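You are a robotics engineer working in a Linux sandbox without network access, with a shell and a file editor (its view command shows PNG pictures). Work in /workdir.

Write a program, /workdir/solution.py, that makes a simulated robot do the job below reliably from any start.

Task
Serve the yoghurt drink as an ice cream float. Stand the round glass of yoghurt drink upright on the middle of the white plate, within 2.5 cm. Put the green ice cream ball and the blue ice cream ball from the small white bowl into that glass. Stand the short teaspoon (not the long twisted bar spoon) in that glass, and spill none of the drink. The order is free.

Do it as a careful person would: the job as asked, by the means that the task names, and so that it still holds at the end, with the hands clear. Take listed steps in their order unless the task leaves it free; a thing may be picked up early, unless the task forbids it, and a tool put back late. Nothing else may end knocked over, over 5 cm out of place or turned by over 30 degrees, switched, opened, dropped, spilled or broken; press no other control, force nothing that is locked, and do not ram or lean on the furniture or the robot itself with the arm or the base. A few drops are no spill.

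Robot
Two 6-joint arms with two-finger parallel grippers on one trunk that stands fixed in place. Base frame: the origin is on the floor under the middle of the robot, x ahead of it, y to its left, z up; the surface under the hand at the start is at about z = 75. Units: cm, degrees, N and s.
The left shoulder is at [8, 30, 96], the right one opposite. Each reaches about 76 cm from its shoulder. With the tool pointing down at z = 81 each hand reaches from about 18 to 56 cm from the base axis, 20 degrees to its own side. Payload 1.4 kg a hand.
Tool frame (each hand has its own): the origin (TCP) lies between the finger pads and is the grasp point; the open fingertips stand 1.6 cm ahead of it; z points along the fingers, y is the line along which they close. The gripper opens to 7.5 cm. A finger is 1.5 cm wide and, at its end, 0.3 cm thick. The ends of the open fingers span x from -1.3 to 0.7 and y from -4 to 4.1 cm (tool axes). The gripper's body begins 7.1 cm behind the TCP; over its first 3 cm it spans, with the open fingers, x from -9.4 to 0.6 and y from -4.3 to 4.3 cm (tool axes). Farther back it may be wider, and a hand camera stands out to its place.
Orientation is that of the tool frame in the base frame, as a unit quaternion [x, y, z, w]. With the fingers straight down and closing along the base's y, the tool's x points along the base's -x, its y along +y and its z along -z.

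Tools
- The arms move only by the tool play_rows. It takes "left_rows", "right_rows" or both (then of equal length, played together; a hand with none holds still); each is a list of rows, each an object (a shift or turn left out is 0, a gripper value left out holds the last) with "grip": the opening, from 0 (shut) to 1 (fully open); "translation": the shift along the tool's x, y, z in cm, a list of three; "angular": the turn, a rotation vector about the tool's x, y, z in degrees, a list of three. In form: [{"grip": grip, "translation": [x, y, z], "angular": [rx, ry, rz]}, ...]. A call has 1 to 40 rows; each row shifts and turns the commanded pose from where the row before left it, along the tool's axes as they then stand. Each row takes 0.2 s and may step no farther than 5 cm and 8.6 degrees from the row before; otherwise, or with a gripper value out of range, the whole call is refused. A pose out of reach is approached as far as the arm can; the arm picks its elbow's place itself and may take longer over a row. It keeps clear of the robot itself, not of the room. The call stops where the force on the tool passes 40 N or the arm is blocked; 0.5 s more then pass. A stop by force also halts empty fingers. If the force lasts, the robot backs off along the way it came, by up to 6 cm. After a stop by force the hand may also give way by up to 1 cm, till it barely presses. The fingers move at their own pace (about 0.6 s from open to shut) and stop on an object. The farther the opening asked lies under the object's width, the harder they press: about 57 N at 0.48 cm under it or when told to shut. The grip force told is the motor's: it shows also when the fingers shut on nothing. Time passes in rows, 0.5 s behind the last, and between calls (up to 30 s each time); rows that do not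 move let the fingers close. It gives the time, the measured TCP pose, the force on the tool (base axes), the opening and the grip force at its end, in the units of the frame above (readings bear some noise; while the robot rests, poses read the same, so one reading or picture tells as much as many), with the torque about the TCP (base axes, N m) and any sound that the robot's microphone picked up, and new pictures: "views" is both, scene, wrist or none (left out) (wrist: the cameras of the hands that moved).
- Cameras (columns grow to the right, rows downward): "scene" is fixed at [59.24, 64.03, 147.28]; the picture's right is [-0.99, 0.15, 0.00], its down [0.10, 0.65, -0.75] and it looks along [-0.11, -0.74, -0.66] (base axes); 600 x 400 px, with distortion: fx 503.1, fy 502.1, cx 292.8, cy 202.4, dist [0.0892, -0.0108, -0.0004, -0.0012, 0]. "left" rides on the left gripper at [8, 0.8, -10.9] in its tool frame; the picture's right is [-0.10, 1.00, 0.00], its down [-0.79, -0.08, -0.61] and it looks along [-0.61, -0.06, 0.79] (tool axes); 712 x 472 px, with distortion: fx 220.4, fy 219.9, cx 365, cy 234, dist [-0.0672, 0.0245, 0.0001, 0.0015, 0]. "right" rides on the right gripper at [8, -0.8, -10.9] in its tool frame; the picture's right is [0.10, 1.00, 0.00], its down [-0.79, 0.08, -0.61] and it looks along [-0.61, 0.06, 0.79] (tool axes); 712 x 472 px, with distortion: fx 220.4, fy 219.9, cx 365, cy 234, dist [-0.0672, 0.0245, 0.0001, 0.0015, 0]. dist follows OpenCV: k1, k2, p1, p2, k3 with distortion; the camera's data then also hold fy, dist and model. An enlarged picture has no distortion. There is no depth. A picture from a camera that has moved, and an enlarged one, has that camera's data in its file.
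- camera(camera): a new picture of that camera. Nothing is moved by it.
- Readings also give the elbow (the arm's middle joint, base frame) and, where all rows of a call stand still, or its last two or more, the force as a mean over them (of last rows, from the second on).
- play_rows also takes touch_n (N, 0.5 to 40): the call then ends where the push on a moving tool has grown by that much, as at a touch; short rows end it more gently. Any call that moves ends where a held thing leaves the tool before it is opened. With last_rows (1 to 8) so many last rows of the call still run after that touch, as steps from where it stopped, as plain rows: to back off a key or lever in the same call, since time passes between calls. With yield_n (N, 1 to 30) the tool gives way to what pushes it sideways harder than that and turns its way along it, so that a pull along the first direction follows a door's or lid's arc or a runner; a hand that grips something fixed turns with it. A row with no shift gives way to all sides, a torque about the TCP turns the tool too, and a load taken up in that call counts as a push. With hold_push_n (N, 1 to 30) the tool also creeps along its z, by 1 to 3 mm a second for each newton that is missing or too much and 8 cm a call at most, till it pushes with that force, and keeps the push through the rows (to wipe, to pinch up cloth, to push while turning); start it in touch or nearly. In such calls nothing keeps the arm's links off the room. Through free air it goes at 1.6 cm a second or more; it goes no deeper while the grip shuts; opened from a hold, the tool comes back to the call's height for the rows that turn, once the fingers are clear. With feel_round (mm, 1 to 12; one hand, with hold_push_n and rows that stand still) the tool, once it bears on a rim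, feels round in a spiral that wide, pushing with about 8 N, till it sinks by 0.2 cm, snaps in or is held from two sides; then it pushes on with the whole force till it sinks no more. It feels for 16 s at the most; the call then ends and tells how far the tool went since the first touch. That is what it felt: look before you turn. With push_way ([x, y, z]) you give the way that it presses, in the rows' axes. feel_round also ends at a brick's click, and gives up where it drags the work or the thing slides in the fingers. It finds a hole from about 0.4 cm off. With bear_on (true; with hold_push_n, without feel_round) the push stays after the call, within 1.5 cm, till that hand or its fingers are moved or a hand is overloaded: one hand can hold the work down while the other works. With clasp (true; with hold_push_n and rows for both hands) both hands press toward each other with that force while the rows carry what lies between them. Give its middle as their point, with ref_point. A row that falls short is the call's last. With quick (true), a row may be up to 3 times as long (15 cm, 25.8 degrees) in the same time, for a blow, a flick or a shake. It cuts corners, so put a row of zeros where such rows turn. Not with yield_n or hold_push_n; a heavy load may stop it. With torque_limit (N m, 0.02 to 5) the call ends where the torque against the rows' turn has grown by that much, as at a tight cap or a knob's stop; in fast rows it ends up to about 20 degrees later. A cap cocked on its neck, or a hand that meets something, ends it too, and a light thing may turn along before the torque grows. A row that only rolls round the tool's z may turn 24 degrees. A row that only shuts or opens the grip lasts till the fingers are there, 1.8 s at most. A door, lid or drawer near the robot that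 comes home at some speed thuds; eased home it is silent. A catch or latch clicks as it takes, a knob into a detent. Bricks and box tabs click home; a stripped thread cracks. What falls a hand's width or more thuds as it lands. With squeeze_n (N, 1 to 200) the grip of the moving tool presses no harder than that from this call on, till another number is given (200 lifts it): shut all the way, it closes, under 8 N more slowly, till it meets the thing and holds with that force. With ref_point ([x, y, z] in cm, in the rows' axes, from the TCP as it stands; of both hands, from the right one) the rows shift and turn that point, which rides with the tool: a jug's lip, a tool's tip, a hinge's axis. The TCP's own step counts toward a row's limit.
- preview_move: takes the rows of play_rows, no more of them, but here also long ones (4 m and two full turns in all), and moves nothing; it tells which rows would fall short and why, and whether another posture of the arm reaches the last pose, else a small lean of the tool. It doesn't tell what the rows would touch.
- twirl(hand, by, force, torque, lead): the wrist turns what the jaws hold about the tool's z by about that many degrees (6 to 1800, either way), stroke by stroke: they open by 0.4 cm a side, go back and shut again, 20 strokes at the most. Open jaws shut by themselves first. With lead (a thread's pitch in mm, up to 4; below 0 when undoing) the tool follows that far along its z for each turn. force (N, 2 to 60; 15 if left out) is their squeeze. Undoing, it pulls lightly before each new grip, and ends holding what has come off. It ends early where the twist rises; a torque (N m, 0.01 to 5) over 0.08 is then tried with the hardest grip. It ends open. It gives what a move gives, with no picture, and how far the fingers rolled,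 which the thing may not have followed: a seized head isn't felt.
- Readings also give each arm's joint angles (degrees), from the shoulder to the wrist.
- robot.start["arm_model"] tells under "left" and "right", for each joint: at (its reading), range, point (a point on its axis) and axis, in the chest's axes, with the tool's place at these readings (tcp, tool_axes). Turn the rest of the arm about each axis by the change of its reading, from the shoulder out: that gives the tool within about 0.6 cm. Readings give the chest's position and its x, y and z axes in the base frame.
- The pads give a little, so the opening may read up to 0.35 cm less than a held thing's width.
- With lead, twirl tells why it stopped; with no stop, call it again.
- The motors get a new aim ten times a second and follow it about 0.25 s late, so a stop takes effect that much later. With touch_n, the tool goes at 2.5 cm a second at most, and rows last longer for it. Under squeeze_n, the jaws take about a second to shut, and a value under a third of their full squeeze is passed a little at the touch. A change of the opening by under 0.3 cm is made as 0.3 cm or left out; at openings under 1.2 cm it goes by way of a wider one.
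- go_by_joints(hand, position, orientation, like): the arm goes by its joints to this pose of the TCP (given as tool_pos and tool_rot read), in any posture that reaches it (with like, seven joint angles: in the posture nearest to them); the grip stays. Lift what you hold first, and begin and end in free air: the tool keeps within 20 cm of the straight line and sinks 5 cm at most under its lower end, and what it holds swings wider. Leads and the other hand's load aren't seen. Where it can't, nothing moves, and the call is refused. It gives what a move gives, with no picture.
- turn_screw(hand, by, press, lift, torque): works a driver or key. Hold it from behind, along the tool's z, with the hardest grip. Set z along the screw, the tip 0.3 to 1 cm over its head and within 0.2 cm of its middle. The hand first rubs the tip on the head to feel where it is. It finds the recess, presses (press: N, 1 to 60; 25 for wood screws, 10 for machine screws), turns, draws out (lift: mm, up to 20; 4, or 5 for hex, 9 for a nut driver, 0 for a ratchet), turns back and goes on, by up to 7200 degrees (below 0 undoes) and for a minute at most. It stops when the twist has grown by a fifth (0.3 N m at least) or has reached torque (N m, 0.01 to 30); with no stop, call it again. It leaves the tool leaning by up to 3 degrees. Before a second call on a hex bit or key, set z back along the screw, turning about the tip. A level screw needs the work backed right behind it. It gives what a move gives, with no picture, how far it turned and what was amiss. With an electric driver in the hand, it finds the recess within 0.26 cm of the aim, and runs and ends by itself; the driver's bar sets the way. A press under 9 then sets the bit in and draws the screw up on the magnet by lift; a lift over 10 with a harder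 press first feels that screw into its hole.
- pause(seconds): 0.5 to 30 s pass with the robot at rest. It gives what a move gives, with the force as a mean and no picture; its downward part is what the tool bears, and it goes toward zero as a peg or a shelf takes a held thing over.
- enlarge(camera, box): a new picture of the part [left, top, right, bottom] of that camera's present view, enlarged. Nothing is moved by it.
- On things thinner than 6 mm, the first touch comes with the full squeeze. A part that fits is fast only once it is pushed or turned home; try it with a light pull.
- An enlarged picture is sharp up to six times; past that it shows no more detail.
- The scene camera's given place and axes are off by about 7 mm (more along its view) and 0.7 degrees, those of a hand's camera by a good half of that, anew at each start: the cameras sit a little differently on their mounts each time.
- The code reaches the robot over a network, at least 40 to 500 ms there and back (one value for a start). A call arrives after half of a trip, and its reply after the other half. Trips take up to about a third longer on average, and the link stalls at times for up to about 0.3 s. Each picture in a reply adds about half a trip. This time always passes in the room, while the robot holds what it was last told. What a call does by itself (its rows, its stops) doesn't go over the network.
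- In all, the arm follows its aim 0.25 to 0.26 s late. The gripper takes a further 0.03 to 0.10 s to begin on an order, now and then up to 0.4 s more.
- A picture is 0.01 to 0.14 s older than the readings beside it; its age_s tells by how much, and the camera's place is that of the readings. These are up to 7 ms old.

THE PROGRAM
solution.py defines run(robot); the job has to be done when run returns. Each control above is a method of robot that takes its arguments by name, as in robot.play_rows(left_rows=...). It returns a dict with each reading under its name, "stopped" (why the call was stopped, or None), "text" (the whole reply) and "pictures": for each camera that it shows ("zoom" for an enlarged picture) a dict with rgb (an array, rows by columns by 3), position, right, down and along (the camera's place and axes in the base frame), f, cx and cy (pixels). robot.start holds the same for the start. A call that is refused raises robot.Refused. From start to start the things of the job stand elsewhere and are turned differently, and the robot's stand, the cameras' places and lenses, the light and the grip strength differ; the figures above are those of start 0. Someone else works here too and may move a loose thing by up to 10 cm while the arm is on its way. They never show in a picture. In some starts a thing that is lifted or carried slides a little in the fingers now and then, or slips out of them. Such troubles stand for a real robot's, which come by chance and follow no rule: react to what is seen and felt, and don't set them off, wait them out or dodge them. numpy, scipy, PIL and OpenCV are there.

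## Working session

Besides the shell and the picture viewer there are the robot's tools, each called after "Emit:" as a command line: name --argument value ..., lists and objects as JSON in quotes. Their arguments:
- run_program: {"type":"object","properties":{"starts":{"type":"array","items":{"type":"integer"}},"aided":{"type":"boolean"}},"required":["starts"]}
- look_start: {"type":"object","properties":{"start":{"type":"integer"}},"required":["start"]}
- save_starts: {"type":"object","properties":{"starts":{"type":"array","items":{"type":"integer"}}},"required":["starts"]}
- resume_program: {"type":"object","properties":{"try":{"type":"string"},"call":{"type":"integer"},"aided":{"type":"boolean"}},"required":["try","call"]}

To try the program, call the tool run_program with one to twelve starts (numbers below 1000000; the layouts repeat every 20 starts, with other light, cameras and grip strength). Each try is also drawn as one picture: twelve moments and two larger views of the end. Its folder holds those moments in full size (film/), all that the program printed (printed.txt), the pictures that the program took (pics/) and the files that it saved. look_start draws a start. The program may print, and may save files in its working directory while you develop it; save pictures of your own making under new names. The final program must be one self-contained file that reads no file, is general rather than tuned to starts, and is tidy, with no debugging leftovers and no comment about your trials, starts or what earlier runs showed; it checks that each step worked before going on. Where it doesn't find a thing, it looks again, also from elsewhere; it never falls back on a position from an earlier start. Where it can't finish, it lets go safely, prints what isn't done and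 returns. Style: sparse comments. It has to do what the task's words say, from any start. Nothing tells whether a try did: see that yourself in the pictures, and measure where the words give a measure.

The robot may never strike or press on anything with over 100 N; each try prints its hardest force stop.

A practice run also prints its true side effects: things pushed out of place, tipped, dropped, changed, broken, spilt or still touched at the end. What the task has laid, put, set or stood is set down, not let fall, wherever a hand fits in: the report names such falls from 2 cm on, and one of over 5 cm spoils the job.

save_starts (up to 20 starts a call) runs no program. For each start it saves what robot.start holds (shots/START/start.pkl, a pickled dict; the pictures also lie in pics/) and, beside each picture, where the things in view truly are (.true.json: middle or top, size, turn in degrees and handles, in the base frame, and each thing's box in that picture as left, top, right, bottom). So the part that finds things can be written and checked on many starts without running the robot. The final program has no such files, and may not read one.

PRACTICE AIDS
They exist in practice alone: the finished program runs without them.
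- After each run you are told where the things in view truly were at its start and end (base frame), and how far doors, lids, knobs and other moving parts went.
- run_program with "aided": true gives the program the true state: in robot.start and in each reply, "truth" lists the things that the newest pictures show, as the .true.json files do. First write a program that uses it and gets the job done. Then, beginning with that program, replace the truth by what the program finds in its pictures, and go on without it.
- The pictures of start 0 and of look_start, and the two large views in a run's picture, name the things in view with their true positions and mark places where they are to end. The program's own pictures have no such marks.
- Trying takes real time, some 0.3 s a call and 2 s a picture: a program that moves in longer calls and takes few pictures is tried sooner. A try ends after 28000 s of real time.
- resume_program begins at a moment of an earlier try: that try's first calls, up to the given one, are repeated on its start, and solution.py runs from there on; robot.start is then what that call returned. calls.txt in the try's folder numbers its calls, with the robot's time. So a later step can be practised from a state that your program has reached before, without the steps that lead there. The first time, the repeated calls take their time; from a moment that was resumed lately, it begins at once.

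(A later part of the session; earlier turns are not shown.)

```bash
cd /workdir && sed -n 1,420p src/job.py
```

```text
SHAPES = {'plate': plate_outline, 'bowl': bowl_outline, 'glass': glass_outline}
LIKELY = {'plate': 0.48, 'bowl': 0.42, 'glass': 0.5}
SURE = {'plate': 0.64, 'bowl': 0.52, 'glass': 0.58}
BALLS = ('green', 'blue')
GLASS_GRIP_H = 7.25
BALL_IN_HAND, BALL_OPENING, BALL_CAGE, BALL_PINCH = np.array([-0.1, 0, 0.9]), 3.6, 2.75, 1.96
SPOON_GRIP, SPOON_OPENING, TIP_CORNER = 4.4, 3.2, np.array([-0.6, 0, 1.6])
SPOON_DROOP, NO_LIMIT, TRIES = 4, 200, 7


def turn_by(degrees):
    return rotvec(np.radians(degrees) * UP)


def apart(a, b):
    return np.linalg.norm(flat(a - b))


class HeldGlass:
    """The glass's foot and axis in the tool frame, and the hand's unread tilt."""

    def __init__(self, arm, look, foot):
        self.arm, self.origin = arm, foot
        self.note(look, foot)
        self.unread = look.tool.T @ arm.R

    def note(self, look, foot):
        self.foot, self.axis = look.tool.T @ (foot - look.tcp), look.tool.T @ UP

    def follow(self, look):
        tilt = np.cross(look.tool @ self.axis, UP)[:2]
        foot, tilt, score = look.measure(glass_outline, look.tcp + look.tilted(tilt).tool @ self.foot, 0.8, tilt)
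        log_fit(look, 'glass', foot, tilt, score)  #D
        if score > LIKELY['glass']:
            self.note(look.tilted(tilt), foot)
            log('held', self.foot, self.axis)  #D

    def upright(self, yaw):
        """For a heading of the hand: its orientation as read, and the way from it to the foot."""
        R = rotvec(np.cross(self.arm.R @ self.axis, UP)) @ self.arm.R
        R = turn_by(yaw - heading((R @ self.unread)[:, 2])) @ R
        return R @ self.unread, R @ self.foot


class SpoonGrasp(NamedTuple):
    """along counts from the spoon's middle toward its bowl; with sense 1 the bowl is on the camera's side."""
    arm: Arm
    along: float
    slant: float
    sense: int = 1
    bank: float = 0

    def pose(self, centre, way):
        c, s = np.cos(np.radians(self.slant)), np.sin(np.radians(self.slant))
        x, z = c * self.sense * way + s * UP, s * self.sense * way - c * UP
        R = rotvec(np.radians(self.bank) * way) @ np.c_[x, np.cross(z, x), z]
        return centre + self.along * way - R @ TIP_CORNER, R


class HeldSpoon:
    """The gripped point, the way to its bowl and its tip, in the tool frame."""

    def __init__(self, grasp):
        slant = np.radians(grasp.slant + SPOON_DROOP)
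        self.grasp, self.arm, self.grip = grasp, grasp.arm, TIP_CORNER + [0.2, 0, -0.45]
        self.axis = np.array([grasp.sense * np.cos(slant), 0, np.sin(slant)])
        self.tip = self.grip + (SPOON_L / 2 - grasp.along) * self.axis

    def ends(self):
        return np.array([self.tip - SPOON_L * self.axis, self.tip])

    def look(self):
        """Measures the spoon's bowl in a new picture. Gives the picture with the spoon left out."""
        look, axis, scoop = self.arm.look(), self.axis, self.tip - 2.0 * self.axis
        for reach in (1.0, 0.5):
            outline = scoop_outline(look.tool @ axis, look.tool[:, 1])
            seen, _, score = look.measure(outline, look.tcp + look.tool @ scoop, reach, height=reach, lean=0.01)
            scoop = look.tool.T @ (seen - look.tcp)
            axis = unit(scoop - self.grip)
        log('scoop', round(score, 2), scoop + 2.0 * axis, 'was', self.tip)  #D
        if score > 0.63:
            self.axis, self.tip = axis, scoop + 2.0 * axis
        tip, way = look.tcp + look.tool @ self.tip, look.tool @ self.axis
        rim = scoop_outline(1.15 * way, 1.25 * look.tool[:, 1])(None)[:, :3]
        return look.hiding(tip - 2.1 * way + rim).hiding(tip - np.outer([4, 4, 12, 12], way) + np.outer([.5, -.5, .6, -.6], look.tool[:, 1]))


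class Job:
    def __init__(self, robot):
        self.robot, self.room = robot, Room()
        self.arms = [Arm(robot, 'right'), Arm(robot, 'left')]
        self.scene_error = np.zeros(3)
        self.last_seen, self.tried = {}, {name: [] for name in (*BALLS, 'spoon')}
        self.lifted, self.done, self.changed, self.dipped = set(), set(), False, False
        self.sides = itertools.cycle([(37, 35), (27, -35), (7, 50), (45, -10)])

    def take(self, arm):
        for other in self.arms:
            if other is not arm:
                other.park()
        return arm

    def travel(self, arm, p, R, load=None, **options):
        q = arm.solve(p, R)
        if q is None:
            raise Trouble('a place is out of reach')
        if not arm.held:
            options['squeeze_n'] = NO_LIMIT
        body = hand_points(arm.width)
        self.take(arm).swing(q, body if load is None else np.vstack([body, load]), **options)

    def seize(self, arm, name, *squeeze):
        arm.seize(name, *squeeze)
        self.lifted.add(name)
        self.changed = True

    def deliver(self, arm, action, put_back=None):
        """Tries action for as long as the hand has its load; failing that, puts the load back."""
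        name = arm.held
        for attempt in [action] * 3 + [put_back or (lambda: self.put_back(arm))] * 2:
            try:
                return attempt()
            except Trouble as trouble:
                print(f'{TITLES[name]} is not there yet: {trouble}')
                log('trouble', trouble)  #D
                if not (arm.held and arm.holds(name)):
                    arm.held, self.last_seen[name] = None, flat(arm.p) + TABLE * UP
                    return None
        arm.lower(arm.p, TABLE, step=0.8)
        arm.release(1.5)

    def put_back(self, arm):
        p, R = arm.took
        arm.rise(22 if arm.held == 'spoon' else 13)
        self.travel(arm, p + 9 * UP, R)
        arm.reach(p + 1.5 * UP, step=0.8)
        arm.lower(p, p[2] - 0.5)
        arm.relax()
        arm.release(1.2)

    # Finding things

    def scene(self):
        return View(self.robot.camera(camera='scene')['pictures']['scene'])

    def overviews(self):
        """The counter from the fixed camera, then from the hands, turned several ways."""
        for arm in self.arms:
            arm.park()
        yield self.scene()
        for turn in (35, 0, 65):
            for arm in self.arms:
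                self.take(arm).fold(turn)
                yield arm.look()

    def guesses(self, name):
        """Places that may hold a thing, each with whether it clearly does."""
        for view in self.overviews():
            by_hand = isinstance(view, Look)
            plan = Plan(view, cell=0.3 if by_hand and name in SHAPES else 0.2)
            if name == 'spoon':
                peaks = [(score - 0.05, centre[:2]) for score, centre, _ in plan.spoons()][:2]
            else:
                peaks = plan.peaks(1.5 * plan.ball(name, TABLE + BALL_R + 0.4) if name in BALLS else getattr(plan, name)(), 2, 6.0)
            for value, xy in peaks:
                log('guess', name, round(value, 2), xy, rel(name, xy))  #D
                if value > 0.4:
                    yield np.r_[xy, TABLE] - (0 if by_hand else self.scene_error), value > 0.55

    def vantage(self, target, distance, height, steepest, aside, arms):
        """An arm and a pose from which its camera shows target, if need be from beyond the platform's edge."""
        arms = [arm for arm in self.arms if arm.held] or arms or self.arms
        arms = sorted(arms, key=lambda a: np.linalg.norm(target - a.base) + (12 if a.parked else 0))
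        for past, pitch, arm in itertools.product((min(PLATFORM[1, 0] + 6, target[0] + 1), -np.inf), range(steepest, 60, 10), arms):
            for turn in (aside, 0, 25, -25, 50, -50, 75, -75):
                R = tool_frame(heading(target - arm.base) + turn, pitch)
                p = target - distance * R[:, 2]
                p[2] = max(p[2], TABLE + max(height, 22 if arm.held == 'spoon' else 18.5 if 'spoon' in self.lifted else 0))
                sight = p + R @ arm.mount['p'] - target
                if (target[0] + sight[0] * (PLATFORM[1, 2] - target[2]) / sight[2] > past
                        and self.room.clearance(p + hand_points(OPEN) @ R.T, ('clutter',)) > 2.5 and arm.solve(p, R) is not None):
                    return arm, p, R
        return None

    def looks(self, places, name=None, distance=17, steepest=12, aside=0, arms=None):
        """Each of the places, then of the guesses at name, with an arm and its picture. Over a doubtful place the hand stays high."""
        for place, clear in itertools.chain(((place, True) for place in places), self.guesses(name) if name else ()):
            found = self.vantage(place, distance if clear else 26, 14 if clear else 26, steepest, aside, arms)
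            if found:
                arm, p, R = found
                self.travel(arm, p, R, grip=None if arm.held else OPEN)
                yield place, arm, arm.look()

    def measure(self, look, name, reaches, near=None, **options):
        """Updates where a round thing is. Gives the look with its tilt mended, or None."""
        fits = []
        for reach in reaches:
            foot, tilt, score = look.measure(SHAPES[name], self.room.at[name] if near is None else near, reach, **options)
            log_fit(look, name, foot, tilt, score)  #D
            if score > LIKELY[name] and -2.5 < foot[2] - TABLE < 3.5:
                fits.append((score, foot, tilt))
                if score > SURE[name]:
                    break
        if not fits:
            return None
        _, self.room.at[name], tilt = max(fits, key=lambda fit: fit[0])
        return look.tilted(tilt)

    def find(self, name, steepest=12, aside=0):
        """Brings a hand's camera over a round thing and measures it."""
        known = [self.room.at[name]] if name in self.room.at else []
        for place, arm, look in self.looks(known, name, 15 if name == 'bowl' else 17, steepest, aside):
            look = self.measure(look, name, (2.0, 5.0), near=flat(place) + (TABLE + 0.5) * UP)
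            if look:
                return arm, look
        self.room.at.pop(name, None)
        raise Missing(f'{TITLES[name]} was not found')

    def survey(self):
        for arm in self.arms:
            arm.park()
        plan = Plan(self.scene())
        for name in SHAPES:
            value, xy = plan.peaks(getattr(plan, name)(), 1)[0]
            log('survey', name, round(value, 2), xy, rel(name, xy))  #D
            if value > 0.5:
                self.room.at[name] = np.r_[xy, TABLE]
        seen = self.room.at.get('plate')
        self.find('plate')
        if seen is not None and apart(seen, self.room.at['plate']) < 5:
            self.scene_error = flat(seen - self.room.at['plate'])
            for name in set(self.room.at) - {'plate'}:
                self.room.at[name] = self.room.at[name] - self.scene_error

    # The glass

    def glass_grasp(self, foot):
        """The arm and the steepest side grasp that reach the glass with some way to spare."""
        for spare, pitch in [(1.6, pitch) for pitch in range(45, 66, 3)] + [(0.7, pitch) for pitch in range(63, 73, 3)] + [(-0.5, 72)]:
            for arm in sorted(self.arms, key=lambda a: np.linalg.norm(foot - a.base)):
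                for turn in (0, 15, -15, 30, -30, 45, -45):
                    R = tool_frame(heading(foot - arm.base) + turn, pitch)
                    p, ahead = foot + (GLASS_GRIP_H + 0.65 / np.sin(np.radians(pitch))) * UP, unit(flat(R[:, 2]))
                    way = np.array([p - back * R[:, 2] + hand_points(OPEN) @ R.T for back in (0, 4, 8)])
                    if self.room.clearance(way, ('glass', 'plate')).min() > 1.5 and all(
                            arm.solve(p + d, R) is not None for d in (spare * ahead, (spare - 1) * ahead + 6 * UP, 2 * UP - 12 * R[:, 2])):
                        return arm, R, p - foot
        raise Trouble('the glass is out of reach')

    def grasp_glass(self):
        if 'glass' not in self.room.at:
            self.find('glass')
        foot = self.room.at['glass']
        arm, R, grip = self.glass_grasp(foot)
        self.travel(arm, foot + grip - 12 * R[:, 2] + 2 * UP, R, grip=OPEN)
        for back, reach, leeway in ((6.5, 2.0, 5.0), (3.0, 1.0, 2.0), (0.0, 0.7, 1.5), (0.0, 0.5, 1.5)):
            if not self.measure(arm.look(), 'glass', (reach, 5.0)):
                arm.rise(15)
                self.find('glass')
                raise Trouble('the glass was not where it had been seen')
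            if apart(self.room.at['glass'], foot) > leeway:
                raise Trouble('the glass has moved')
            foot = self.room.at['glass']
            if np.linalg.norm(foot + grip - back * R[:, 2] - arm.p) > 0.3:
                arm.reach(foot + grip - back * R[:, 2], step=1.5 if back else 0.6, within=0.5 if back else 0.2)
        self.seize(arm, 'glass', 35)
        look = self.measure(arm.look(), 'glass', (0.5, 1.5))
        if not look:
            self.release_glass(arm)
            raise Trouble('the glass does not show in the hand')
        return HeldGlass(arm, look, self.room.at.pop('glass'))

    def release_glass(self, arm):
        arm.release(OPEN)
        arm.shift(2.5 * UP - 1.0 * unit(flat(arm.R[:, 2])), step=0.6)
        arm.shift(5 * UP - 3.0 * unit(flat(arm.R[:, 2])))

    def glass_route(self, glass, spot):
        """The heading and the height with which the held glass gets to spot most freely."""
        arm, choices = glass.arm, []
        now = heading(arm.R[:, 2])
        level, hang = glass.upright(now)
        body = np.vstack([hand_points(arm.width) @ level.T, hang + glass_points()])
        for turn in heading(spot - arm.base) - now + np.array([0, -10, 10, -20, 20, -30, 30, -45, 45, -60, 60]):
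            end = spot - turn_by(turn) @ hang
            if all(arm.solve(end + rise * UP, turn_by(turn) @ level) is not None for rise in (0, 3)):
                gap = self.room.clearance(end + body @ turn_by(turn).T, ('plate',))
                choices.append((min(gap, 3.5) - 0.02 * len(choices), turn, end))
        if not choices:
            raise Trouble('its place is out of reach')
        gap, turn, end = max(choices, key=lambda choice: choice[0])
        lowest = max(spot[2], glass.origin[2] + PLATE_FLOOR * (apart(arm.p, end) > 12)) - hang[2] + 2.6
        for height in lowest + np.arange(0, 10, 0.8):
            way = [flat(arm.p + s * (end - arm.p)) + height * UP + body @ turn_by(s * turn).T for s in np.linspace(0, 1, 25)]
            if self.room.clearance(np.array(way), ('plate',)).min() > min(1.5, gap):
                break
        return now + turn, height

    def step_glass(self, glass, by, yaw, step):
        """Moves the laden hand by what the readings call for, since its sag changes on the way."""
        arm = glass.arm
        arm.shift(by, glass.upright(yaw)[0] @ arm.R.T @ arm.aim_R, step=step, turn=2.0)

    def carry_glass(self, glass, to_plate):
        arm = glass.arm
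        for _ in range(16):
            look = arm.look()
            glass.follow(look)
            spot = self.room.at['plate'] + PLATE_FLOOR * UP if to_plate else glass.origin
            foot = arm.p + arm.R @ glass.unread.T @ glass.foot
            if to_plate and apart(foot, spot) < 3.5:
                tilt = arm.R @ logrot(glass.unread.T)
                look = look.hiding(arm.p + arm.R @ glass.foot + glass_points() @ rotvec(np.cross(UP, arm.R @ glass.axis)).T)
                look = self.measure(look, 'plate', (1.5, 5.0), tilt=tilt[:2], lean=3.0)
                if not look:
                    self.place_from_scene('plate')
                    continue
                if np.linalg.norm(logrot(look.tool @ glass.unread @ arm.R.T)) > np.radians(4):
                    glass.unread = look.tool.T @ arm.R
                spot = self.room.at['plate'] + PLATE_FLOOR * UP
            yaw, height = self.glass_route(glass, spot)
            goal = spot - glass.upright(yaw)[1]
            if apart(goal, arm.p) < 1.3 and abs(yaw - heading(arm.R[:, 2])) < 12:
                return self.set_glass_down(glass, spot)
            now, here = heading(arm.R[:, 2]), arm.p - 0.5 * unit(flat(arm.R[:, 2]))
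            for _ in range(7):
                if arm.p[2] < height - 0.5:
                    self.step_glass(glass, (flat(here) + height * UP - arm.p).clip(-1, [1, 1, 2.5]), now, 0.5)
            share = 1 / np.ceil(apart(goal, arm.p) / 10)
            self.step_glass(glass, share * flat(goal - arm.p) + (height - arm.p[2]) * UP, now + share * (yaw - now), 1.2)
        raise Trouble('it did not come to its place')

    def place_from_scene(self, name):
        plan = Plan(self.scene())
        value, xy = plan.peaks(getattr(plan, name)(), 1)[0]
        spot = np.r_[xy, self.room.at[name][2]] - self.scene_error
        if value < 0.4 or apart(spot, self.room.at[name]) < 2:
            raise Trouble(f'{TITLES[name]} does not show')
        self.room.at[name] = spot

    def set_glass_down(self, glass, spot):
        """Aims short by the arm's sideways sag, which springs back as the glass is set down."""
        arm, yaw = glass.arm, heading(glass.arm.R[:, 2])
        goal = spot - glass.upright(yaw)[1] + 0.8 * flat(arm.p - arm.aim).clip(-1, 1)
        self.step_glass(glass, flat(goal - arm.p), yaw, 0.5)
        touched = arm.lower(goal, goal[2] - 1.5)
        log('set down', touched, arm.p - goal)  #D
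        if not touched or arm.p[2] > goal[2] + 1.5:
            raise Trouble('it did not come to stand')
        self.room.at['glass'] = spot
        self.release_glass(arm)

    def place_glass(self):
        if 'plate' not in self.room.at:
            self.find('plate')
        glass = self.grasp_glass()
        self.deliver(glass.arm, lambda: self.carry_glass(glass, True), lambda: self.carry_glass(glass, False))
        if 'glass' not in self.room.at:
            self.room.at['glass'] = self.last_seen.get('glass', glass.origin)
            glass.arm.release(OPEN)

    def face_glass(self, arm, look, reach, leeway):
        """Measures the glass from a hand that brings something."""
        foot = self.room.at['glass']
        look = self.measure(look, 'glass', (reach, 5.0))
        if not look:
            arm.rise(24 if arm.held == 'spoon' else 15)
            self.find('glass')
        if not look or apart(self.room.at['glass'], foot) > leeway:
            raise Trouble('the glass has moved')
        return look

    # The balls

    def spot_ball(self, look, colour, near, reach, height=0.1):
        """Measures a ball near a place, if it shows; height tells how well its level is known."""
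        plan = Plan.around(look, near, reach + 5, 0.1 if reach < 8 else 0.15)
        score = plan.ball(colour, near[2]) * (plan.distance(near) < reach)
        if 'glass' in self.room.at:
            score *= plan.distance(look.on_plane(look.project(self.room.at['glass'] + DRINK_H * UP), near[2])) > DRINK_R
        value, xy = plan.peaks(score, 1)[0]
        centre, _, score = look.measure(ball_outline(colour), np.r_[xy, near[2]], 0.2 + height, height=height, lean=0.01)
        log_fit(look, colour, centre, (0, 0), score, value)  #D
        if value > 0.15 and score > 0.4:
            self.room.at[colour] = centre
            return True
        return False

    def spot_balls_in_bowl(self, look):
        for colour in BALLS:
            if colour not in self.done:
                self.spot_ball(look, colour, self.room.at['bowl'] + (BOWL_FLOOR + BALL_R) * UP, 4.0)

    def find_ball(self, colour):
        """Tells whether it lies in the bowl."""
        def elsewhere(places, name=None):
            for place, _, look in self.looks(places, name):
                if self.spot_ball(look, colour, flat(place) + (TABLE + BALL_R + 0.8) * UP, 16, height=0.8):
                    self.last_seen[colour] = flat(self.room.at[colour]) + TABLE * UP
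                    return apart(self.room.at[colour], self.room.at.get('bowl', 0)) > BOWL_R
            return False
        for name in BALLS:
            self.room.at.pop(name, None)
        if colour in self.last_seen and elsewhere([self.last_seen.pop(colour)]):
            return False
        self.room.at.pop(colour, None)
        for steepest, aside in ((12, 0), (2, 40), (22, -40)):
            self.spot_balls_in_bowl(self.find('bowl', steepest, aside)[1])
            if colour in self.room.at:
                return True
        if elsewhere([self.room.at[name] for name in ('glass', 'bowl') if name in self.room.at], colour):
            return False
        raise Missing(f'{TITLES[colour]} was not found')

    def ball_grasp(self, colour):
        """The arm and the orientation whose fingers get round the ball most freely, unlike those that failed."""
        ball = self.room.at[colour]
        frames = np.array([(turn, pitch, roll) for pitch in range(0, 46, 5) for turn in (range(-180, 180, 15) if pitch else [0])
```

```bash
cd /workdir && sed -n 421,1000p src/job.py
```

```text
                           for roll in range(-180, 180, 10) if np.sin(np.radians(pitch)) * abs(np.sin(np.radians(roll))) < 0.25])
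        turn, pitch, roll = frames.T
        awkward = np.abs((turn - roll + 180) % 360 - 180) / 600 + pitch * (1 - np.cos(np.radians(turn))) / 150 + (pitch - 15).clip(0) / 50
        wide, caged = (hand_points(width) - BALL_IN_HAND for width in (BALL_OPENING, BALL_CAGE))
        choices = []
        for arm in self.arms:
            Rs = np.array([tool_frame(heading(ball - arm.base) + frame[0], *frame[1:]) for frame in frames])
            above, there = ball + 0.6 * UP + wide @ Rs.transpose(0, 2, 1), ball + caged @ Rs.transpose(0, 2, 1)
            near = np.minimum(*(self.room.clearance(pts, (colour, 'clutter')) for pts in (above, there + 0.15 * UP)))
            far = self.room.clearance(there[:, caged[:, 2] < -5], set(self.room.at) - {'glass'} | {'clutter'})
            value = 1.5 * np.minimum(near, 0.5) + 0.5 * np.minimum(far - 2.5, 0) - 2 * np.abs(Rs[:, 2, 1]) - awkward - 0.3 * arm.parked
            for R in self.tried[colour]:
                value -= 0.7 * (np.einsum('nij,ij->n', Rs, R) > 1 + 2 * np.cos(np.radians(25)))
            choices += [(value[k], arm, Rs[k]) for k in np.flatnonzero((near > -1.0) & (far > 0.5))]
        for value, arm, R in sorted(choices, key=lambda choice: -choice[0]):
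            if all(arm.solve(ball - R @ BALL_IN_HAND + rise * UP + 0.7 * R[:, 2], R) is not None for rise in (0, 11)):
                log('ball grasp', arm.side, round(value, 2), 'z', R[:, 2], 'x', R[:, 0], 'tilt', round(R[2, 1], 2))  #D
                return arm, R
        raise Trouble(f'{TITLES[colour]} is out of reach')

    def track_ball(self, arm, colour, in_bowl, reach, leeway):
        """The hand's place for gripping the ball. One that the bowl's rim hides is placed by the bowl."""
        ball, bowl, look = self.room.at[colour], self.room.at.get('bowl'), arm.look()
        if in_bowl:
            look = self.measure(look, 'bowl', (reach, 5.0))
            if look:
                self.room.at[colour] = ball + self.room.at['bowl'] - bowl
                self.spot_balls_in_bowl(look)
        elif not self.spot_ball(look, colour, ball, leeway, height=0.6):
            look = None
        if not look or apart(self.room.at[colour], ball) > leeway:
            raise Trouble(f'{TITLES[colour]} is not where it was')
        return self.room.at[colour] - look.tool @ BALL_IN_HAND

    def pick_ball(self, colour):
        in_bowl = self.find_ball(colour)
        arm, R = self.ball_grasp(colour)
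        self.travel(arm, self.room.at[colour] - R @ BALL_IN_HAND + 10 * UP, R, grip=BALL_OPENING)
        self.tried[colour].append(R)
        arm.reach(self.track_ball(arm, colour, in_bowl, 1.5, 4.0) + 3.2 * UP, step=1.2, within=0.4)
        goal = self.track_ball(arm, colour, in_bowl, 0.8, 1.5)
        arm.reach(goal + 0.6 * UP, step=0.5, within=0.3, slack=1.1)
        log('at ball', arm.p - goal)  #D
        if arm.p[2] > goal[2] + 1.4 or apart(arm.p, goal) > 0.8:
            raise Trouble(f'the fingers did not get round {TITLES[colour]}')
        arm.grip(BALL_CAGE, wait=1)
        arm.reach(np.r_[arm.p[:2], goal[2]], step=0.3, within=0.25, slack=1.2)
        if not in_bowl:
            arm.lower(arm.p, goal[2] - 1.0)
        log('at ball', arm.p - goal)  #D
        self.seize(arm, colour, NO_LIMIT, BALL_PINCH)
        del self.room.at[colour]
        return arm

    def drop_ball(self, arm):
        arm.rise()
        top = self.room.at['glass'] + 9.2 * UP
        for pitch in (17, 24, 31, 38, 45):
            R = tool_frame(heading(top - arm.base), pitch)
            spot = unit(flat(R[:, 2])) * (pitch - 15) * 0.035 - R @ BALL_IN_HAND
            if all(arm.solve(top + spot + R[:, 2] * 2 + rise * UP, R) is not None for rise in (0, 7)):
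                break
        self.travel(arm, top + spot + (8 if 'spoon' in self.lifted else 5) * UP, R, step=1.5)
        for rise, reach, leeway in ((1.8, 2.0, 4.0), (-1.7, 0.7, 1.5)):
            self.face_glass(arm, arm.look(), reach, leeway)
            log_truth(arm.held)  #D
            arm.reach(self.room.at['glass'] + spot + (9.2 + rise) * UP, step=0.7, within=0.3)
        self.face_glass(arm, arm.look(), 0.5, 1.5)
        log_truth(arm.held)  #D
        miss = arm.p - self.room.at['glass'] - spot
        if apart(miss, 0) > 1.3 or miss[2] > 9.2:
            raise Trouble('it did not get into the mouth of the glass')
        arm.release(0.8)
        arm.shift(7 * UP, step=0.8)

    def add_ball(self, colour):
        arm = self.pick_ball(colour)
        self.deliver(arm, lambda: self.drop_ball(arm))

    # The spoon

    def spot_spoon(self, look, near, reach, least, headings=range(0, 360, 6)):
        plan = Plan.around(look, near, reach + 11, 0.125)
        for score, centre, way in plan.spoons(near[2], headings, plan.distance(near) < reach):
            log_spoon(look, centre, heading(way), score)  #D
            if score > least:
                self.last_seen['spoon'] = centre
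                return centre, way
        return None

    def find_spoon(self):
        known = [self.last_seen.pop('spoon')] if 'spoon' in self.last_seen else []
        for place, arm, look in self.looks(known, 'spoon'):
            spoon = self.spot_spoon(look, place, 13, 0.48)
            if spoon:
                beyond = spoon[0] + 14 * unit(flat(spoon[0] - arm.base))
                self.room.map_clutter([look] + [found[2] for found in self.looks([beyond], None, 20, 22, arms=[arm])], *spoon)
                log_clutter(self.room)  #D
                return spoon
        raise Missing('the teaspoon was not found')

    def spoon_grasps(self, turning):
        """Grasps by the handle's end to stand the spoon, or nearer its middle to lay it down better."""
        arms = sorted(self.arms, key=lambda a: a.parked)
        if not turning:
            return [SpoonGrasp(arm, -SPOON_GRIP, slant) for slant in (25, 20, 15, 10) for arm in arms]
        return [SpoonGrasp(arm, along, slant, sense, bank) for along, bank in ((-1, 0), (-SPOON_GRIP, 0), (-1, 11), (-1, -11), (-1, 18), (-1, -18))
                for slant in (0, -12, 12, -24, 24) for arm in arms for sense in (1, -1)]

    def hand_fits(self, grasp, spoon, spare):
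        (p, R), hand = grasp.pose(*spoon), hand_points(SPOON_OPENING)
        out = unit(flat(p - grasp.arm.base))
        return (self.room.clearance(p + hand[hand[:, 2] < -2] @ R.T) > 1.2 + spare
                and all(grasp.arm.solve(p + d, R) is not None for d in (spare * out - UP, spare * out + 11 * UP, -spare * out)))

    def spoon_entry(self, grasp):
        """The hand's orientation with the held spoon standing in the glass."""
        arm, foot, choices = grasp.arm, self.room.at['glass'], []
        for lean in (13, 18, 22):
            for turn in (0, 15, -15, 30, -30, 45, -45, 60, -60):
                pitch = 90 - grasp.slant - SPOON_DROOP - lean
                R = tool_frame(heading(foot - arm.base) + turn, pitch)
                p, back = foot + 11 * UP, -unit(flat(R[:, 2]))
                gap = self.room.clearance(p + hand_points(SPOON_OPENING) @ R.T, ('glass', 'clutter'))
                if gap > 1.8 and all(arm.solve(p + d, R) is not None for d in (-UP, 13 * UP, 13 * UP + 8 * back)):
                    choices.append((min(gap, 4) - abs(turn) / 60 - abs(pitch - 48) / 10, R))
        return max(choices, key=lambda choice: choice[0])[1] if choices else None

    def better_place(self, grasp, spoon, spare):
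        """Where grasp can lay the spoon so that it can then be taken by the handle's end."""
        enders = [g for g in self.spoon_grasps(False) if g.slant >= 20 and self.spoon_entry(g) is not None]
        moves = [(turn, np.array([x, y, 0])) for turn in range(-160, 161, 20) for x in (-8, -4, 0, 4, 8, 12) for y in (-8, -4, 0, 4, 8)]
        for turn, by in sorted(moves, key=lambda move: abs(move[0]) / 15 + np.linalg.norm(move[1]))[1:]:
            centre, way = spoon[0] + by, turn_by(turn) @ spoon[1]
            carried = [(spoon[0] + share * by + 4 * UP, turn_by(share * turn) @ spoon[1]) for share in (1 / 3, 2 / 3)]
            if (self.room.clearance(spoon_points(centre + 0.5 * UP, way)) > 3 and self.hand_fits(grasp, (centre, way), spare + 0.5)
                    and all(self.room.clearance(spoon_points(*pose)) > 1.5 and self.hand_fits(grasp, pose, spare) for pose in carried)
                    and any(all(self.hand_fits(g, (centre, turn_by(k) @ way), 1.5) for k in (-9, 9)) for g in enders)):
                return centre, way
        return None

    def track_spoon(self, arm, spoon, reach, turn):
        seen = self.spot_spoon(arm.look(), spoon[0], reach, 0.38, heading(spoon[1]) + np.linspace(-turn, turn, 17))
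        if not seen:
            raise Trouble('the teaspoon is not where it was')
        self.room.shift_clutter(seen[0] - spoon[0])
        return seen

    def hover_over_spoon(self, spoon):
        """Brings a hand over the spoon. Gives the grasp, the spoon as seen from there, and where to lay it if need be."""
        def serves(grasp, turning, spare):
            if not self.hand_fits(grasp, spoon, spare):
                return None
            return self.better_place(grasp, spoon, spare) if turning else self.spoon_entry(grasp)
        for turning in (False, True):
            for grasp in sorted(self.spoon_grasps(turning), key=self.tried['spoon'].count):
                if self.tried['spoon'].count(grasp) < 2 and serves(grasp, turning, 0.6) is not None:
                    p, R = grasp.pose(*spoon)
                    self.travel(grasp.arm, p + 10 * UP, R, grip=SPOON_OPENING)
                    spoon = self.track_spoon(grasp.arm, spoon, 5.5, 20)
                    use = serves(grasp, turning, 0.2)
                    log('spoon plan', grasp.arm.side, grasp[1:], turning, use if turning else use is not None)  #D
                    if use is not None:
                        return grasp, spoon, use if turning else None
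        raise Trouble('the teaspoon is out of reach')

    def pick_spoon(self, grasp, spoon):
        arm = grasp.arm
        for rise in (3.5, 1.5):
            p, R = grasp.pose(*spoon)
            arm.shift(p + (rise + self.room.ground(p) - TABLE) * UP - arm.p, R, step=1.0)
            if rise > 2:
                spoon = self.track_spoon(arm, spoon, 1.8, 8)
        touched = arm.lower(p, p[2] - 2.0)
        log('spoon touch', touched, arm.p - p)  #D
        if arm.p[2] > p[2] + self.room.ground(p) - TABLE + 3.0:
            raise Trouble('the fingers did not get down to the teaspoon')
        self.seize(arm, 'spoon', 30)
        return HeldSpoon(grasp)

    def lift_spoon(self, held, height):
        """Draws it out from under the robot's platform first."""
        arm = held.arm
        under = PLATFORM[1, 0] + 2.5 - (arm.p + held.ends() @ arm.R.T)[:, 0].min()
        if under > 0 and arm.p[2] < PLATFORM[1, 2]:
            arm.shift([under, 0, 2.0], step=0.8)
        arm.rise(height)

    def lay_spoon(self, held, place):
        arm, (p, R) = held.arm, held.grasp.pose(*place)
        self.lift_spoon(held, 6.0)
        arm.shift(p + 4 * UP - arm.p, R, turn=5.0)
        arm.shift(-2 * UP, step=1.0)
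        arm.lower(p, p[2] - 2.0)
        arm.relax()
        arm.release(SPOON_OPENING)
        self.last_seen['spoon'] = place[0]
        arm.rise()

    def stand_spoon(self, held):
        arm, entry = held.arm, self.spoon_entry(held.grasp)
        self.lift_spoon(held, 14 if arm.R[2, 2] < -0.85 else 24)
        if entry is None:
            raise Trouble('the glass is out of reach')
        back = -unit(flat(entry[:, 2]))
        self.travel(arm, self.room.at['glass'] + 11.5 * UP + 8 * back - entry @ held.tip, entry, load=held.ends(), step=2.0)
        for behind, reach, leeway in ((4.0, 2.0, 4.0), (0.2, 1.0, 1.5)):
            look = self.face_glass(arm, held.look(), reach, leeway)
            log_truth('spoon')  #D
            goal = self.room.at['glass'] + behind * back - look.tool @ held.tip
            arm.reach(goal + 11.0 * UP, step=1.0, within=0.3)
        if arm.lower(goal, goal[2] + 7.2, step=0.7):
            raise Trouble('it met the rim')
        look = self.face_glass(arm, held.look(), 0.7, 1.5)
        log_truth('spoon')  #D
        goal = self.room.at['glass'] + 0.9 * back - look.tool @ held.tip
        if apart(goal, arm.p) > 2.8:
            raise Trouble('it is not in the mouth of the glass')
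        self.dipped = True
        arm.shift(goal + 2.6 * UP - arm.p, step=0.5)
        touched = arm.lower(goal, goal[2] + 0.4, step=0.45, gently=True)
        log('spoon in', touched, arm.p - goal)  #D
        if arm.p[2] > goal[2] + 3.0:
            raise Trouble('it did not reach the bottom')
        arm.look()  #D
        log_truth('spoon')  #D
        arm.release(2.3)
        arm.shift(2.5 * back + 3.5 * UP, step=0.7)
        arm.shift(2 * back + (TABLE + 19 - arm.p[2]) * UP)

    def add_spoon(self):
        for _ in range(2):
            grasp, spoon, place = self.hover_over_spoon(self.find_spoon())
            self.tried['spoon'].append(grasp)
            held = self.pick_spoon(grasp, spoon)
            self.tried['spoon'].clear()
            self.dipped = False
            if place is None:
                return self.deliver(held.arm, lambda: self.stand_spoon(held))
            self.deliver(held.arm, lambda: self.lay_spoon(held, place))

    # The whole job

    def inspect(self):
        """Looks at the glass, from up to three sides, and notes what is where it belongs."""
        offsets = []
        self.done.discard('glass')
        for steepest, aside in ((17, 0), next(self.sides), next(self.sides)):
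            arm, look = self.find('glass', steepest, aside)
            foot = self.room.at['glass']
            near = arm.close_up(look, foot + np.vstack([circle(2, 4.5, 12), circle(14, 5, 12)])[:, :3])
            keep(near, name='near', foot=foot, tilt=(0, 0), score=1, px=near.project(foot + glass_points()))  #D
            log('near', [round(near.afloat(colour, foot), 2) for colour in BALLS], 'handle', round(near.handle(foot), 2))  #D
            log('afloat', [round(look.afloat(colour, foot), 2) for colour in BALLS], 'handle', round(look.handle(foot), 2), sorted(self.lifted))  #D
            self.done |= {colour for colour in BALLS if colour in self.lifted and look.afloat(colour, foot) > 0.3}
            if 'spoon' in self.lifted and look.handle(foot) > (0.2 if self.dipped else 0.3):
                self.done.add('spoon')
            if self.measure(look.hiding(foot + glass_points()), 'plate', (1.5, 4.0), near=foot - PLATE_FLOOR * UP, height=0.4, lean=1.0):
                offsets.append(apart(foot, self.room.at['plate']))
                log('off the middle', foot - self.room.at['plate'])  #D
            if offsets and np.mean(offsets) < (1.5 if len(offsets) == 1 else 1.9):
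                self.done.add('glass')
            if self.done >= self.lifted:
                break
        if not offsets:
            self.room.at.pop('plate', None)

    def attempt(self, step, *args):
        """Gives the number of tries that it counts for."""
        cost = 1
        try:
            step(*args)
        except Trouble as trouble:
            print(f'trying again: {trouble}')
            log('trouble', trouble)  #D
            if isinstance(trouble, Missing):
                cost, self.changed = 3, bool(self.lifted)
        for arm in self.arms:
            try:
                arm.rise()
            except Trouble as trouble:
                print(trouble)
        return cost

    def serve(self):
        """Gives the things that did not get to their places."""
        steps = {'glass': (self.place_glass,), 'green': (self.add_ball, 'green'), 'blue': (self.add_ball, 'blue'), 'spoon': (self.add_spoon,)}
        tries = dict.fromkeys(steps, 0)
        self.attempt(self.survey)
        while True:
            left = [name for name in steps if name not in self.done and tries[name] < TRIES and (name == 'glass' or 'glass' in self.room.at)]
            if not left:
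                return [name for name in steps if name not in self.done]
            name = min(set(left) & set(BALLS), key=lambda colour: (tries[colour], BALLS.index(colour))) if left[0] in BALLS else left[0]
            tries[name] += self.attempt(*steps[name])
            if self.changed:
                self.attempt(self.inspect)
                self.changed = False


def run(robot):
    robot = Spy(robot)  #D
    job = Job(robot)
    left = job.serve()
    for arm in job.arms:
        job.attempt(arm.park)
    for name in left:
        print(f'not done: {TITLES[name]} is not seen', 'on the middle of the plate' if name == 'glass' else 'in the glass')
    robot.done()  #D
```

```bash
cd /workdir && cat /tmp/t8.py; (timeout 550 python3 /tmp/t8.py 0 > /tmp/t8_0.txt 2>&1 &) ; timeout 550 python3 /tmp/t8.py 1 > /tmp/t8_1.txt 2>&1; sleep 10; cat /tmp/t8_0.txt /tmp/t8_1.txt | cut -c1-220
```

```text
import sys; sys.path.insert(0,'/workdir/tools')
import util
from util import *
import time
mods('base','find','fit','see','arm','room','job')
MSG=[]
util.log=lambda *a: MSG.append(' '.join(str(x) for x in a))
class Fake: pass
for s in range(int(sys.argv[1]),20,2):
    st=pickle.load(open(f'/workdir/shots/{s}/start.pkl','rb')); T={}
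    for k in (s,s+20,s+40):
        for n,t in truth(k).items(): T.setdefault(n,t)
    r=Fake(); r.start=st; J=Job(r); t0=time.time(); MSG.clear()
    J.arms[1].parked=True
    at=J.room.at
    for n,m in (('plate','side plate'),('bowl','small bowl')): at[n]=np.r_[T[m]['centre'][:2],75.]
    at['glass']=at['plate']+0.6*UP
    for c in ('green','blue'): at[c]=np.array(T[c+' ice cream ball']['centre'],float)
    t1=time.time()
    for c in ('green','blue'):
        J.ball_grasp(c); del at[c]
    t2=time.time()
    t=T['teaspoon']; c=np.r_[t['centre'][:2],75.]; w=rotvec(np.radians(t['yaw'])*UP)[:,0]
    g=np.arange(-26,26,0.25); m=np.array(T['mug']['centre'][:2])
    d=np.hypot(g[:,None]+c[0]-m[0],g[None]+c[1]-m[1])-5.0
    for k,v in T.items():
        if 'opened yog' in k: d=np.minimum(d,np.hypot(g[:,None]+c[0]-v['centre'][0],g[None]+c[1]-v['centre'][1])-3.5)
    J.room.clutter=(c[:2]-26,0.25,d.clip(0))
    J.arms[0].parked=np.linalg.norm(c-J.arms[0].base)-12>np.linalg.norm(c-J.arms[1].base)+0; J.arms[1].parked=not J.arms[0].parked
    J.travel=lambda *a,**k: None; J.track_spoon=lambda arm,sp,*a: sp
    try:
        grasp,sp,place=J.hover_over_spoon((c,w))
        if place: 
            MSG[-1]=MSG[-1][:MSG[-1].index('True')]+f'TURN {heading(w):.0f}->{heading(place[1]):.0f} by {place[0]-c}'
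            J.hover_over_spoon(place)
    except Trouble as e: MSG.append(str(e))
    print(s,f't {t2-t1:.1f} {time.time()-t2:.1f}','::',' ; '.join(m.replace('ball grasp','').replace('spoon plan','SP') for m in MSG),flush=True)
0 t 1.2 0.1 ::  right 0.19 z [ 0.15  0.21 -0.97] x [-0.43 -0.87 -0.25] tilt -0.04 ;  right 0.37 z [ 0.13  0.23 -0.97] x [-0.48 -0.84 -0.26] tilt 0.0 ; SP left (-4.4, 25, 1, 0) False True
2 t 1.1 2.5 ::  right 0.19 z [ 0.15  0.21 -0.97] x [-0.43 -0.87 -0.25] tilt -0.04 ;  right 0.37 z [ 0.13  0.23 -0.97] x [-0.48 -0.84 -0.26] tilt 0.0 ; SP left (-1, 0, 1, 0) TURN 167->67 by [0. 0. 0.] ; SP left (-4.4, 25,
4 t 1.1 0.1 ::  right 0.19 z [ 0.15  0.21 -0.97] x [-0.43 -0.87 -0.25] tilt -0.04 ;  right 0.37 z [ 0.13  0.23 -0.97] x [-0.48 -0.84 -0.26] tilt -0.0 ; SP left (-4.4, 25, 1, 0) False True
6 t 1.1 0.1 ::  right 0.17 z [ 0.14  0.22 -0.97] x [-0.52 -0.81 -0.26] tilt 0.0 ;  right 0.41 z [ 0.12  0.23 -0.97] x [-0.46 -0.85 -0.26] tilt 0.0 ; SP left (-4.4, 25, 1, 0) False True
8 t 1.2 0.1 ::  right 0.23 z [-0.12 -0.23 -0.97] x [ 0.45  0.86 -0.26] tilt 0.0 ;  right 0.25 z [ 0.14  0.21 -0.97] x [-0.39 -0.89 -0.25] tilt -0.04 ; SP left (-4.4, 25, 1, 0) False True
10 t 1.1 0.9 ::  right 0.17 z [ 0.14  0.22 -0.97] x [-0.52 -0.81 -0.26] tilt -0.0 ;  right 0.41 z [ 0.12  0.23 -0.97] x [-0.46 -0.85 -0.26] tilt 0.0 ; SP left (-1, 0, 1, 0) TURN 165->85 by [0. 0. 0.] ; SP left (-4.4, 25,
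12 t 1.1 0.1 ::  right 0.17 z [ 0.14  0.22 -0.97] x [-0.52 -0.81 -0.26] tilt 0.0 ;  right 0.41 z [ 0.12  0.23 -0.97] x [-0.46 -0.85 -0.26] tilt 0.0 ; SP left (-4.4, 20, 1, 0) False True
14 t 1.1 0.1 ::  right 0.15 z [ 0.03  0.08 -1.  ] x [-0.45 -0.89 -0.09] tilt 0.02 ;  right 0.32 z [ 0.11  0.24 -0.97] x [-0.39 -0.88 -0.26] tilt 0.0 ; SP left (-4.4, 10, 1, 0) False True
16 t 1.1 0.7 ::  right 0.27 z [ 0.12  0.23 -0.97] x [-0.43 -0.86 -0.26] tilt -0.0 ;  right 0.3 z [ 0.09  0.24 -0.97] x [-0.34 -0.9  -0.26] tilt 0.0 ; SP left (-1, 0, -1, 0) TURN 58->98 by [0. 0. 0.] ; SP left (-4.4, 25, 
18 t 1.1 3.5 ::  right 0.19 z [ 0.15  0.21 -0.97] x [-0.43 -0.87 -0.25] tilt -0.04 ;  right 0.37 z [ 0.13  0.23 -0.97] x [-0.48 -0.84 -0.26] tilt 0.0 ; SP left (-1, 0, 1, 0) TURN -156->64 by [0. 0. 0.] ; SP left (-4.4, 2
1 t 1.2 0.9 ::  right 0.15 z [ 0.03  0.08 -1.  ] x [-0.46 -0.89 -0.09] tilt 0.02 ;  right 0.32 z [ 0.11  0.24 -0.97] x [-0.39 -0.88 -0.26] tilt -0.0 ; SP left (-1, 0, -1, 0) TURN -74->-14 by [0. 0. 0.] ; SP right (-4.4, 
3 t 1.2 0.9 ::  right 0.18 z [ 0.05  0.07 -1.  ] x [-0.47 -0.88 -0.09] tilt -0.02 ;  right 0.3 z [ 0.14  0.22 -0.97] x [-0.51 -0.82 -0.26] tilt -0.0 ; SP left (-1, -12, 1, 0) TURN -167->133 by [0. 0. 0.] ; SP left (-4.4,
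5 t 1.1 0.2 ::  right 0.19 z [ 0.15  0.21 -0.97] x [-0.43 -0.87 -0.25] tilt -0.04 ;  right 0.37 z [ 0.13  0.22 -0.97] x [-0.48 -0.84 -0.26] tilt 0.0 ; SP left (-4.4, 25, 1, 0) False True
7 t 1.1 3.7 ::  right 0.18 z [ 0.05  0.07 -1.  ] x [-0.47 -0.88 -0.09] tilt -0.02 ;  right 0.3 z [ 0.14  0.22 -0.97] x [-0.51 -0.82 -0.26] tilt 0.0 ; SP left (-1, 0, -1, 0) TURN -61->-121 by [-4. -4.  0.] ; SP left (-4.4
9 t 16.0 0.1 ::  left -0.83 z [ 0.31 -0.63 -0.71] x [-0.31  0.63 -0.71] tilt 0.0 ;  right -0.73 z [ 0.18  0.62 -0.77] x [-0.21 -0.74 -0.64] tilt 0.0 ; SP left (-4.4, 25, 1, 0) False True
11 t 1.1 0.7 ::  right 0.15 z [ 0.03  0.08 -1.  ] x [-0.45 -0.89 -0.09] tilt 0.02 ;  right 0.32 z [ 0.11  0.24 -0.97] x [-0.39 -0.88 -0.26] tilt 0.0 ; SP right (-1, 0, 1, -11) TURN -85->-125 by [4. 4. 0.] ; SP left (-4.4
13 t 1.0 0.7 ::  right 0.17 z [ 0.14  0.22 -0.97] x [-0.52 -0.81 -0.26] tilt 0.0 ;  right 0.41 z [ 0.12  0.23 -0.97] x [-0.46 -0.85 -0.26] tilt 0.0 ; SP left (-1, 0, 1, 0) TURN 165->125 by [0. 0. 0.] ; SP left (-4.4, 25,
15 t 1.0 0.9 ::  right 0.17 z [ 0.14  0.22 -0.97] x [-0.52 -0.81 -0.26] tilt 0.0 ;  right 0.41 z [ 0.12  0.23 -0.97] x [-0.46 -0.85 -0.26] tilt 0.0 ; SP left (-1, 0, -1, 0) TURN 9->89 by [0. 0. 0.] ; SP left (-4.4, 25, 1
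17 t 1.0 0.1 ::  right 0.17 z [ 0.14  0.22 -0.97] x [-0.52 -0.81 -0.26] tilt 0.0 ;  right 0.41 z [ 0.12  0.23 -0.97] x [-0.46 -0.85 -0.26] tilt 0.0 ; SP left (-4.4, 25, 1, 0) False True
19 t 1.0 3.0 ::  right 0.19 z [ 0.15  0.21 -0.97] x [-0.43 -0.87 -0.25] tilt -0.04 ;  right 0.37 z [ 0.13  0.23 -0.97] x [-0.48 -0.84 -0.26] tilt -0.0 ; SP left (-1, -12, 1, 0) TURN -173->107 by [-4.  0.  0.] ; SP right 
```

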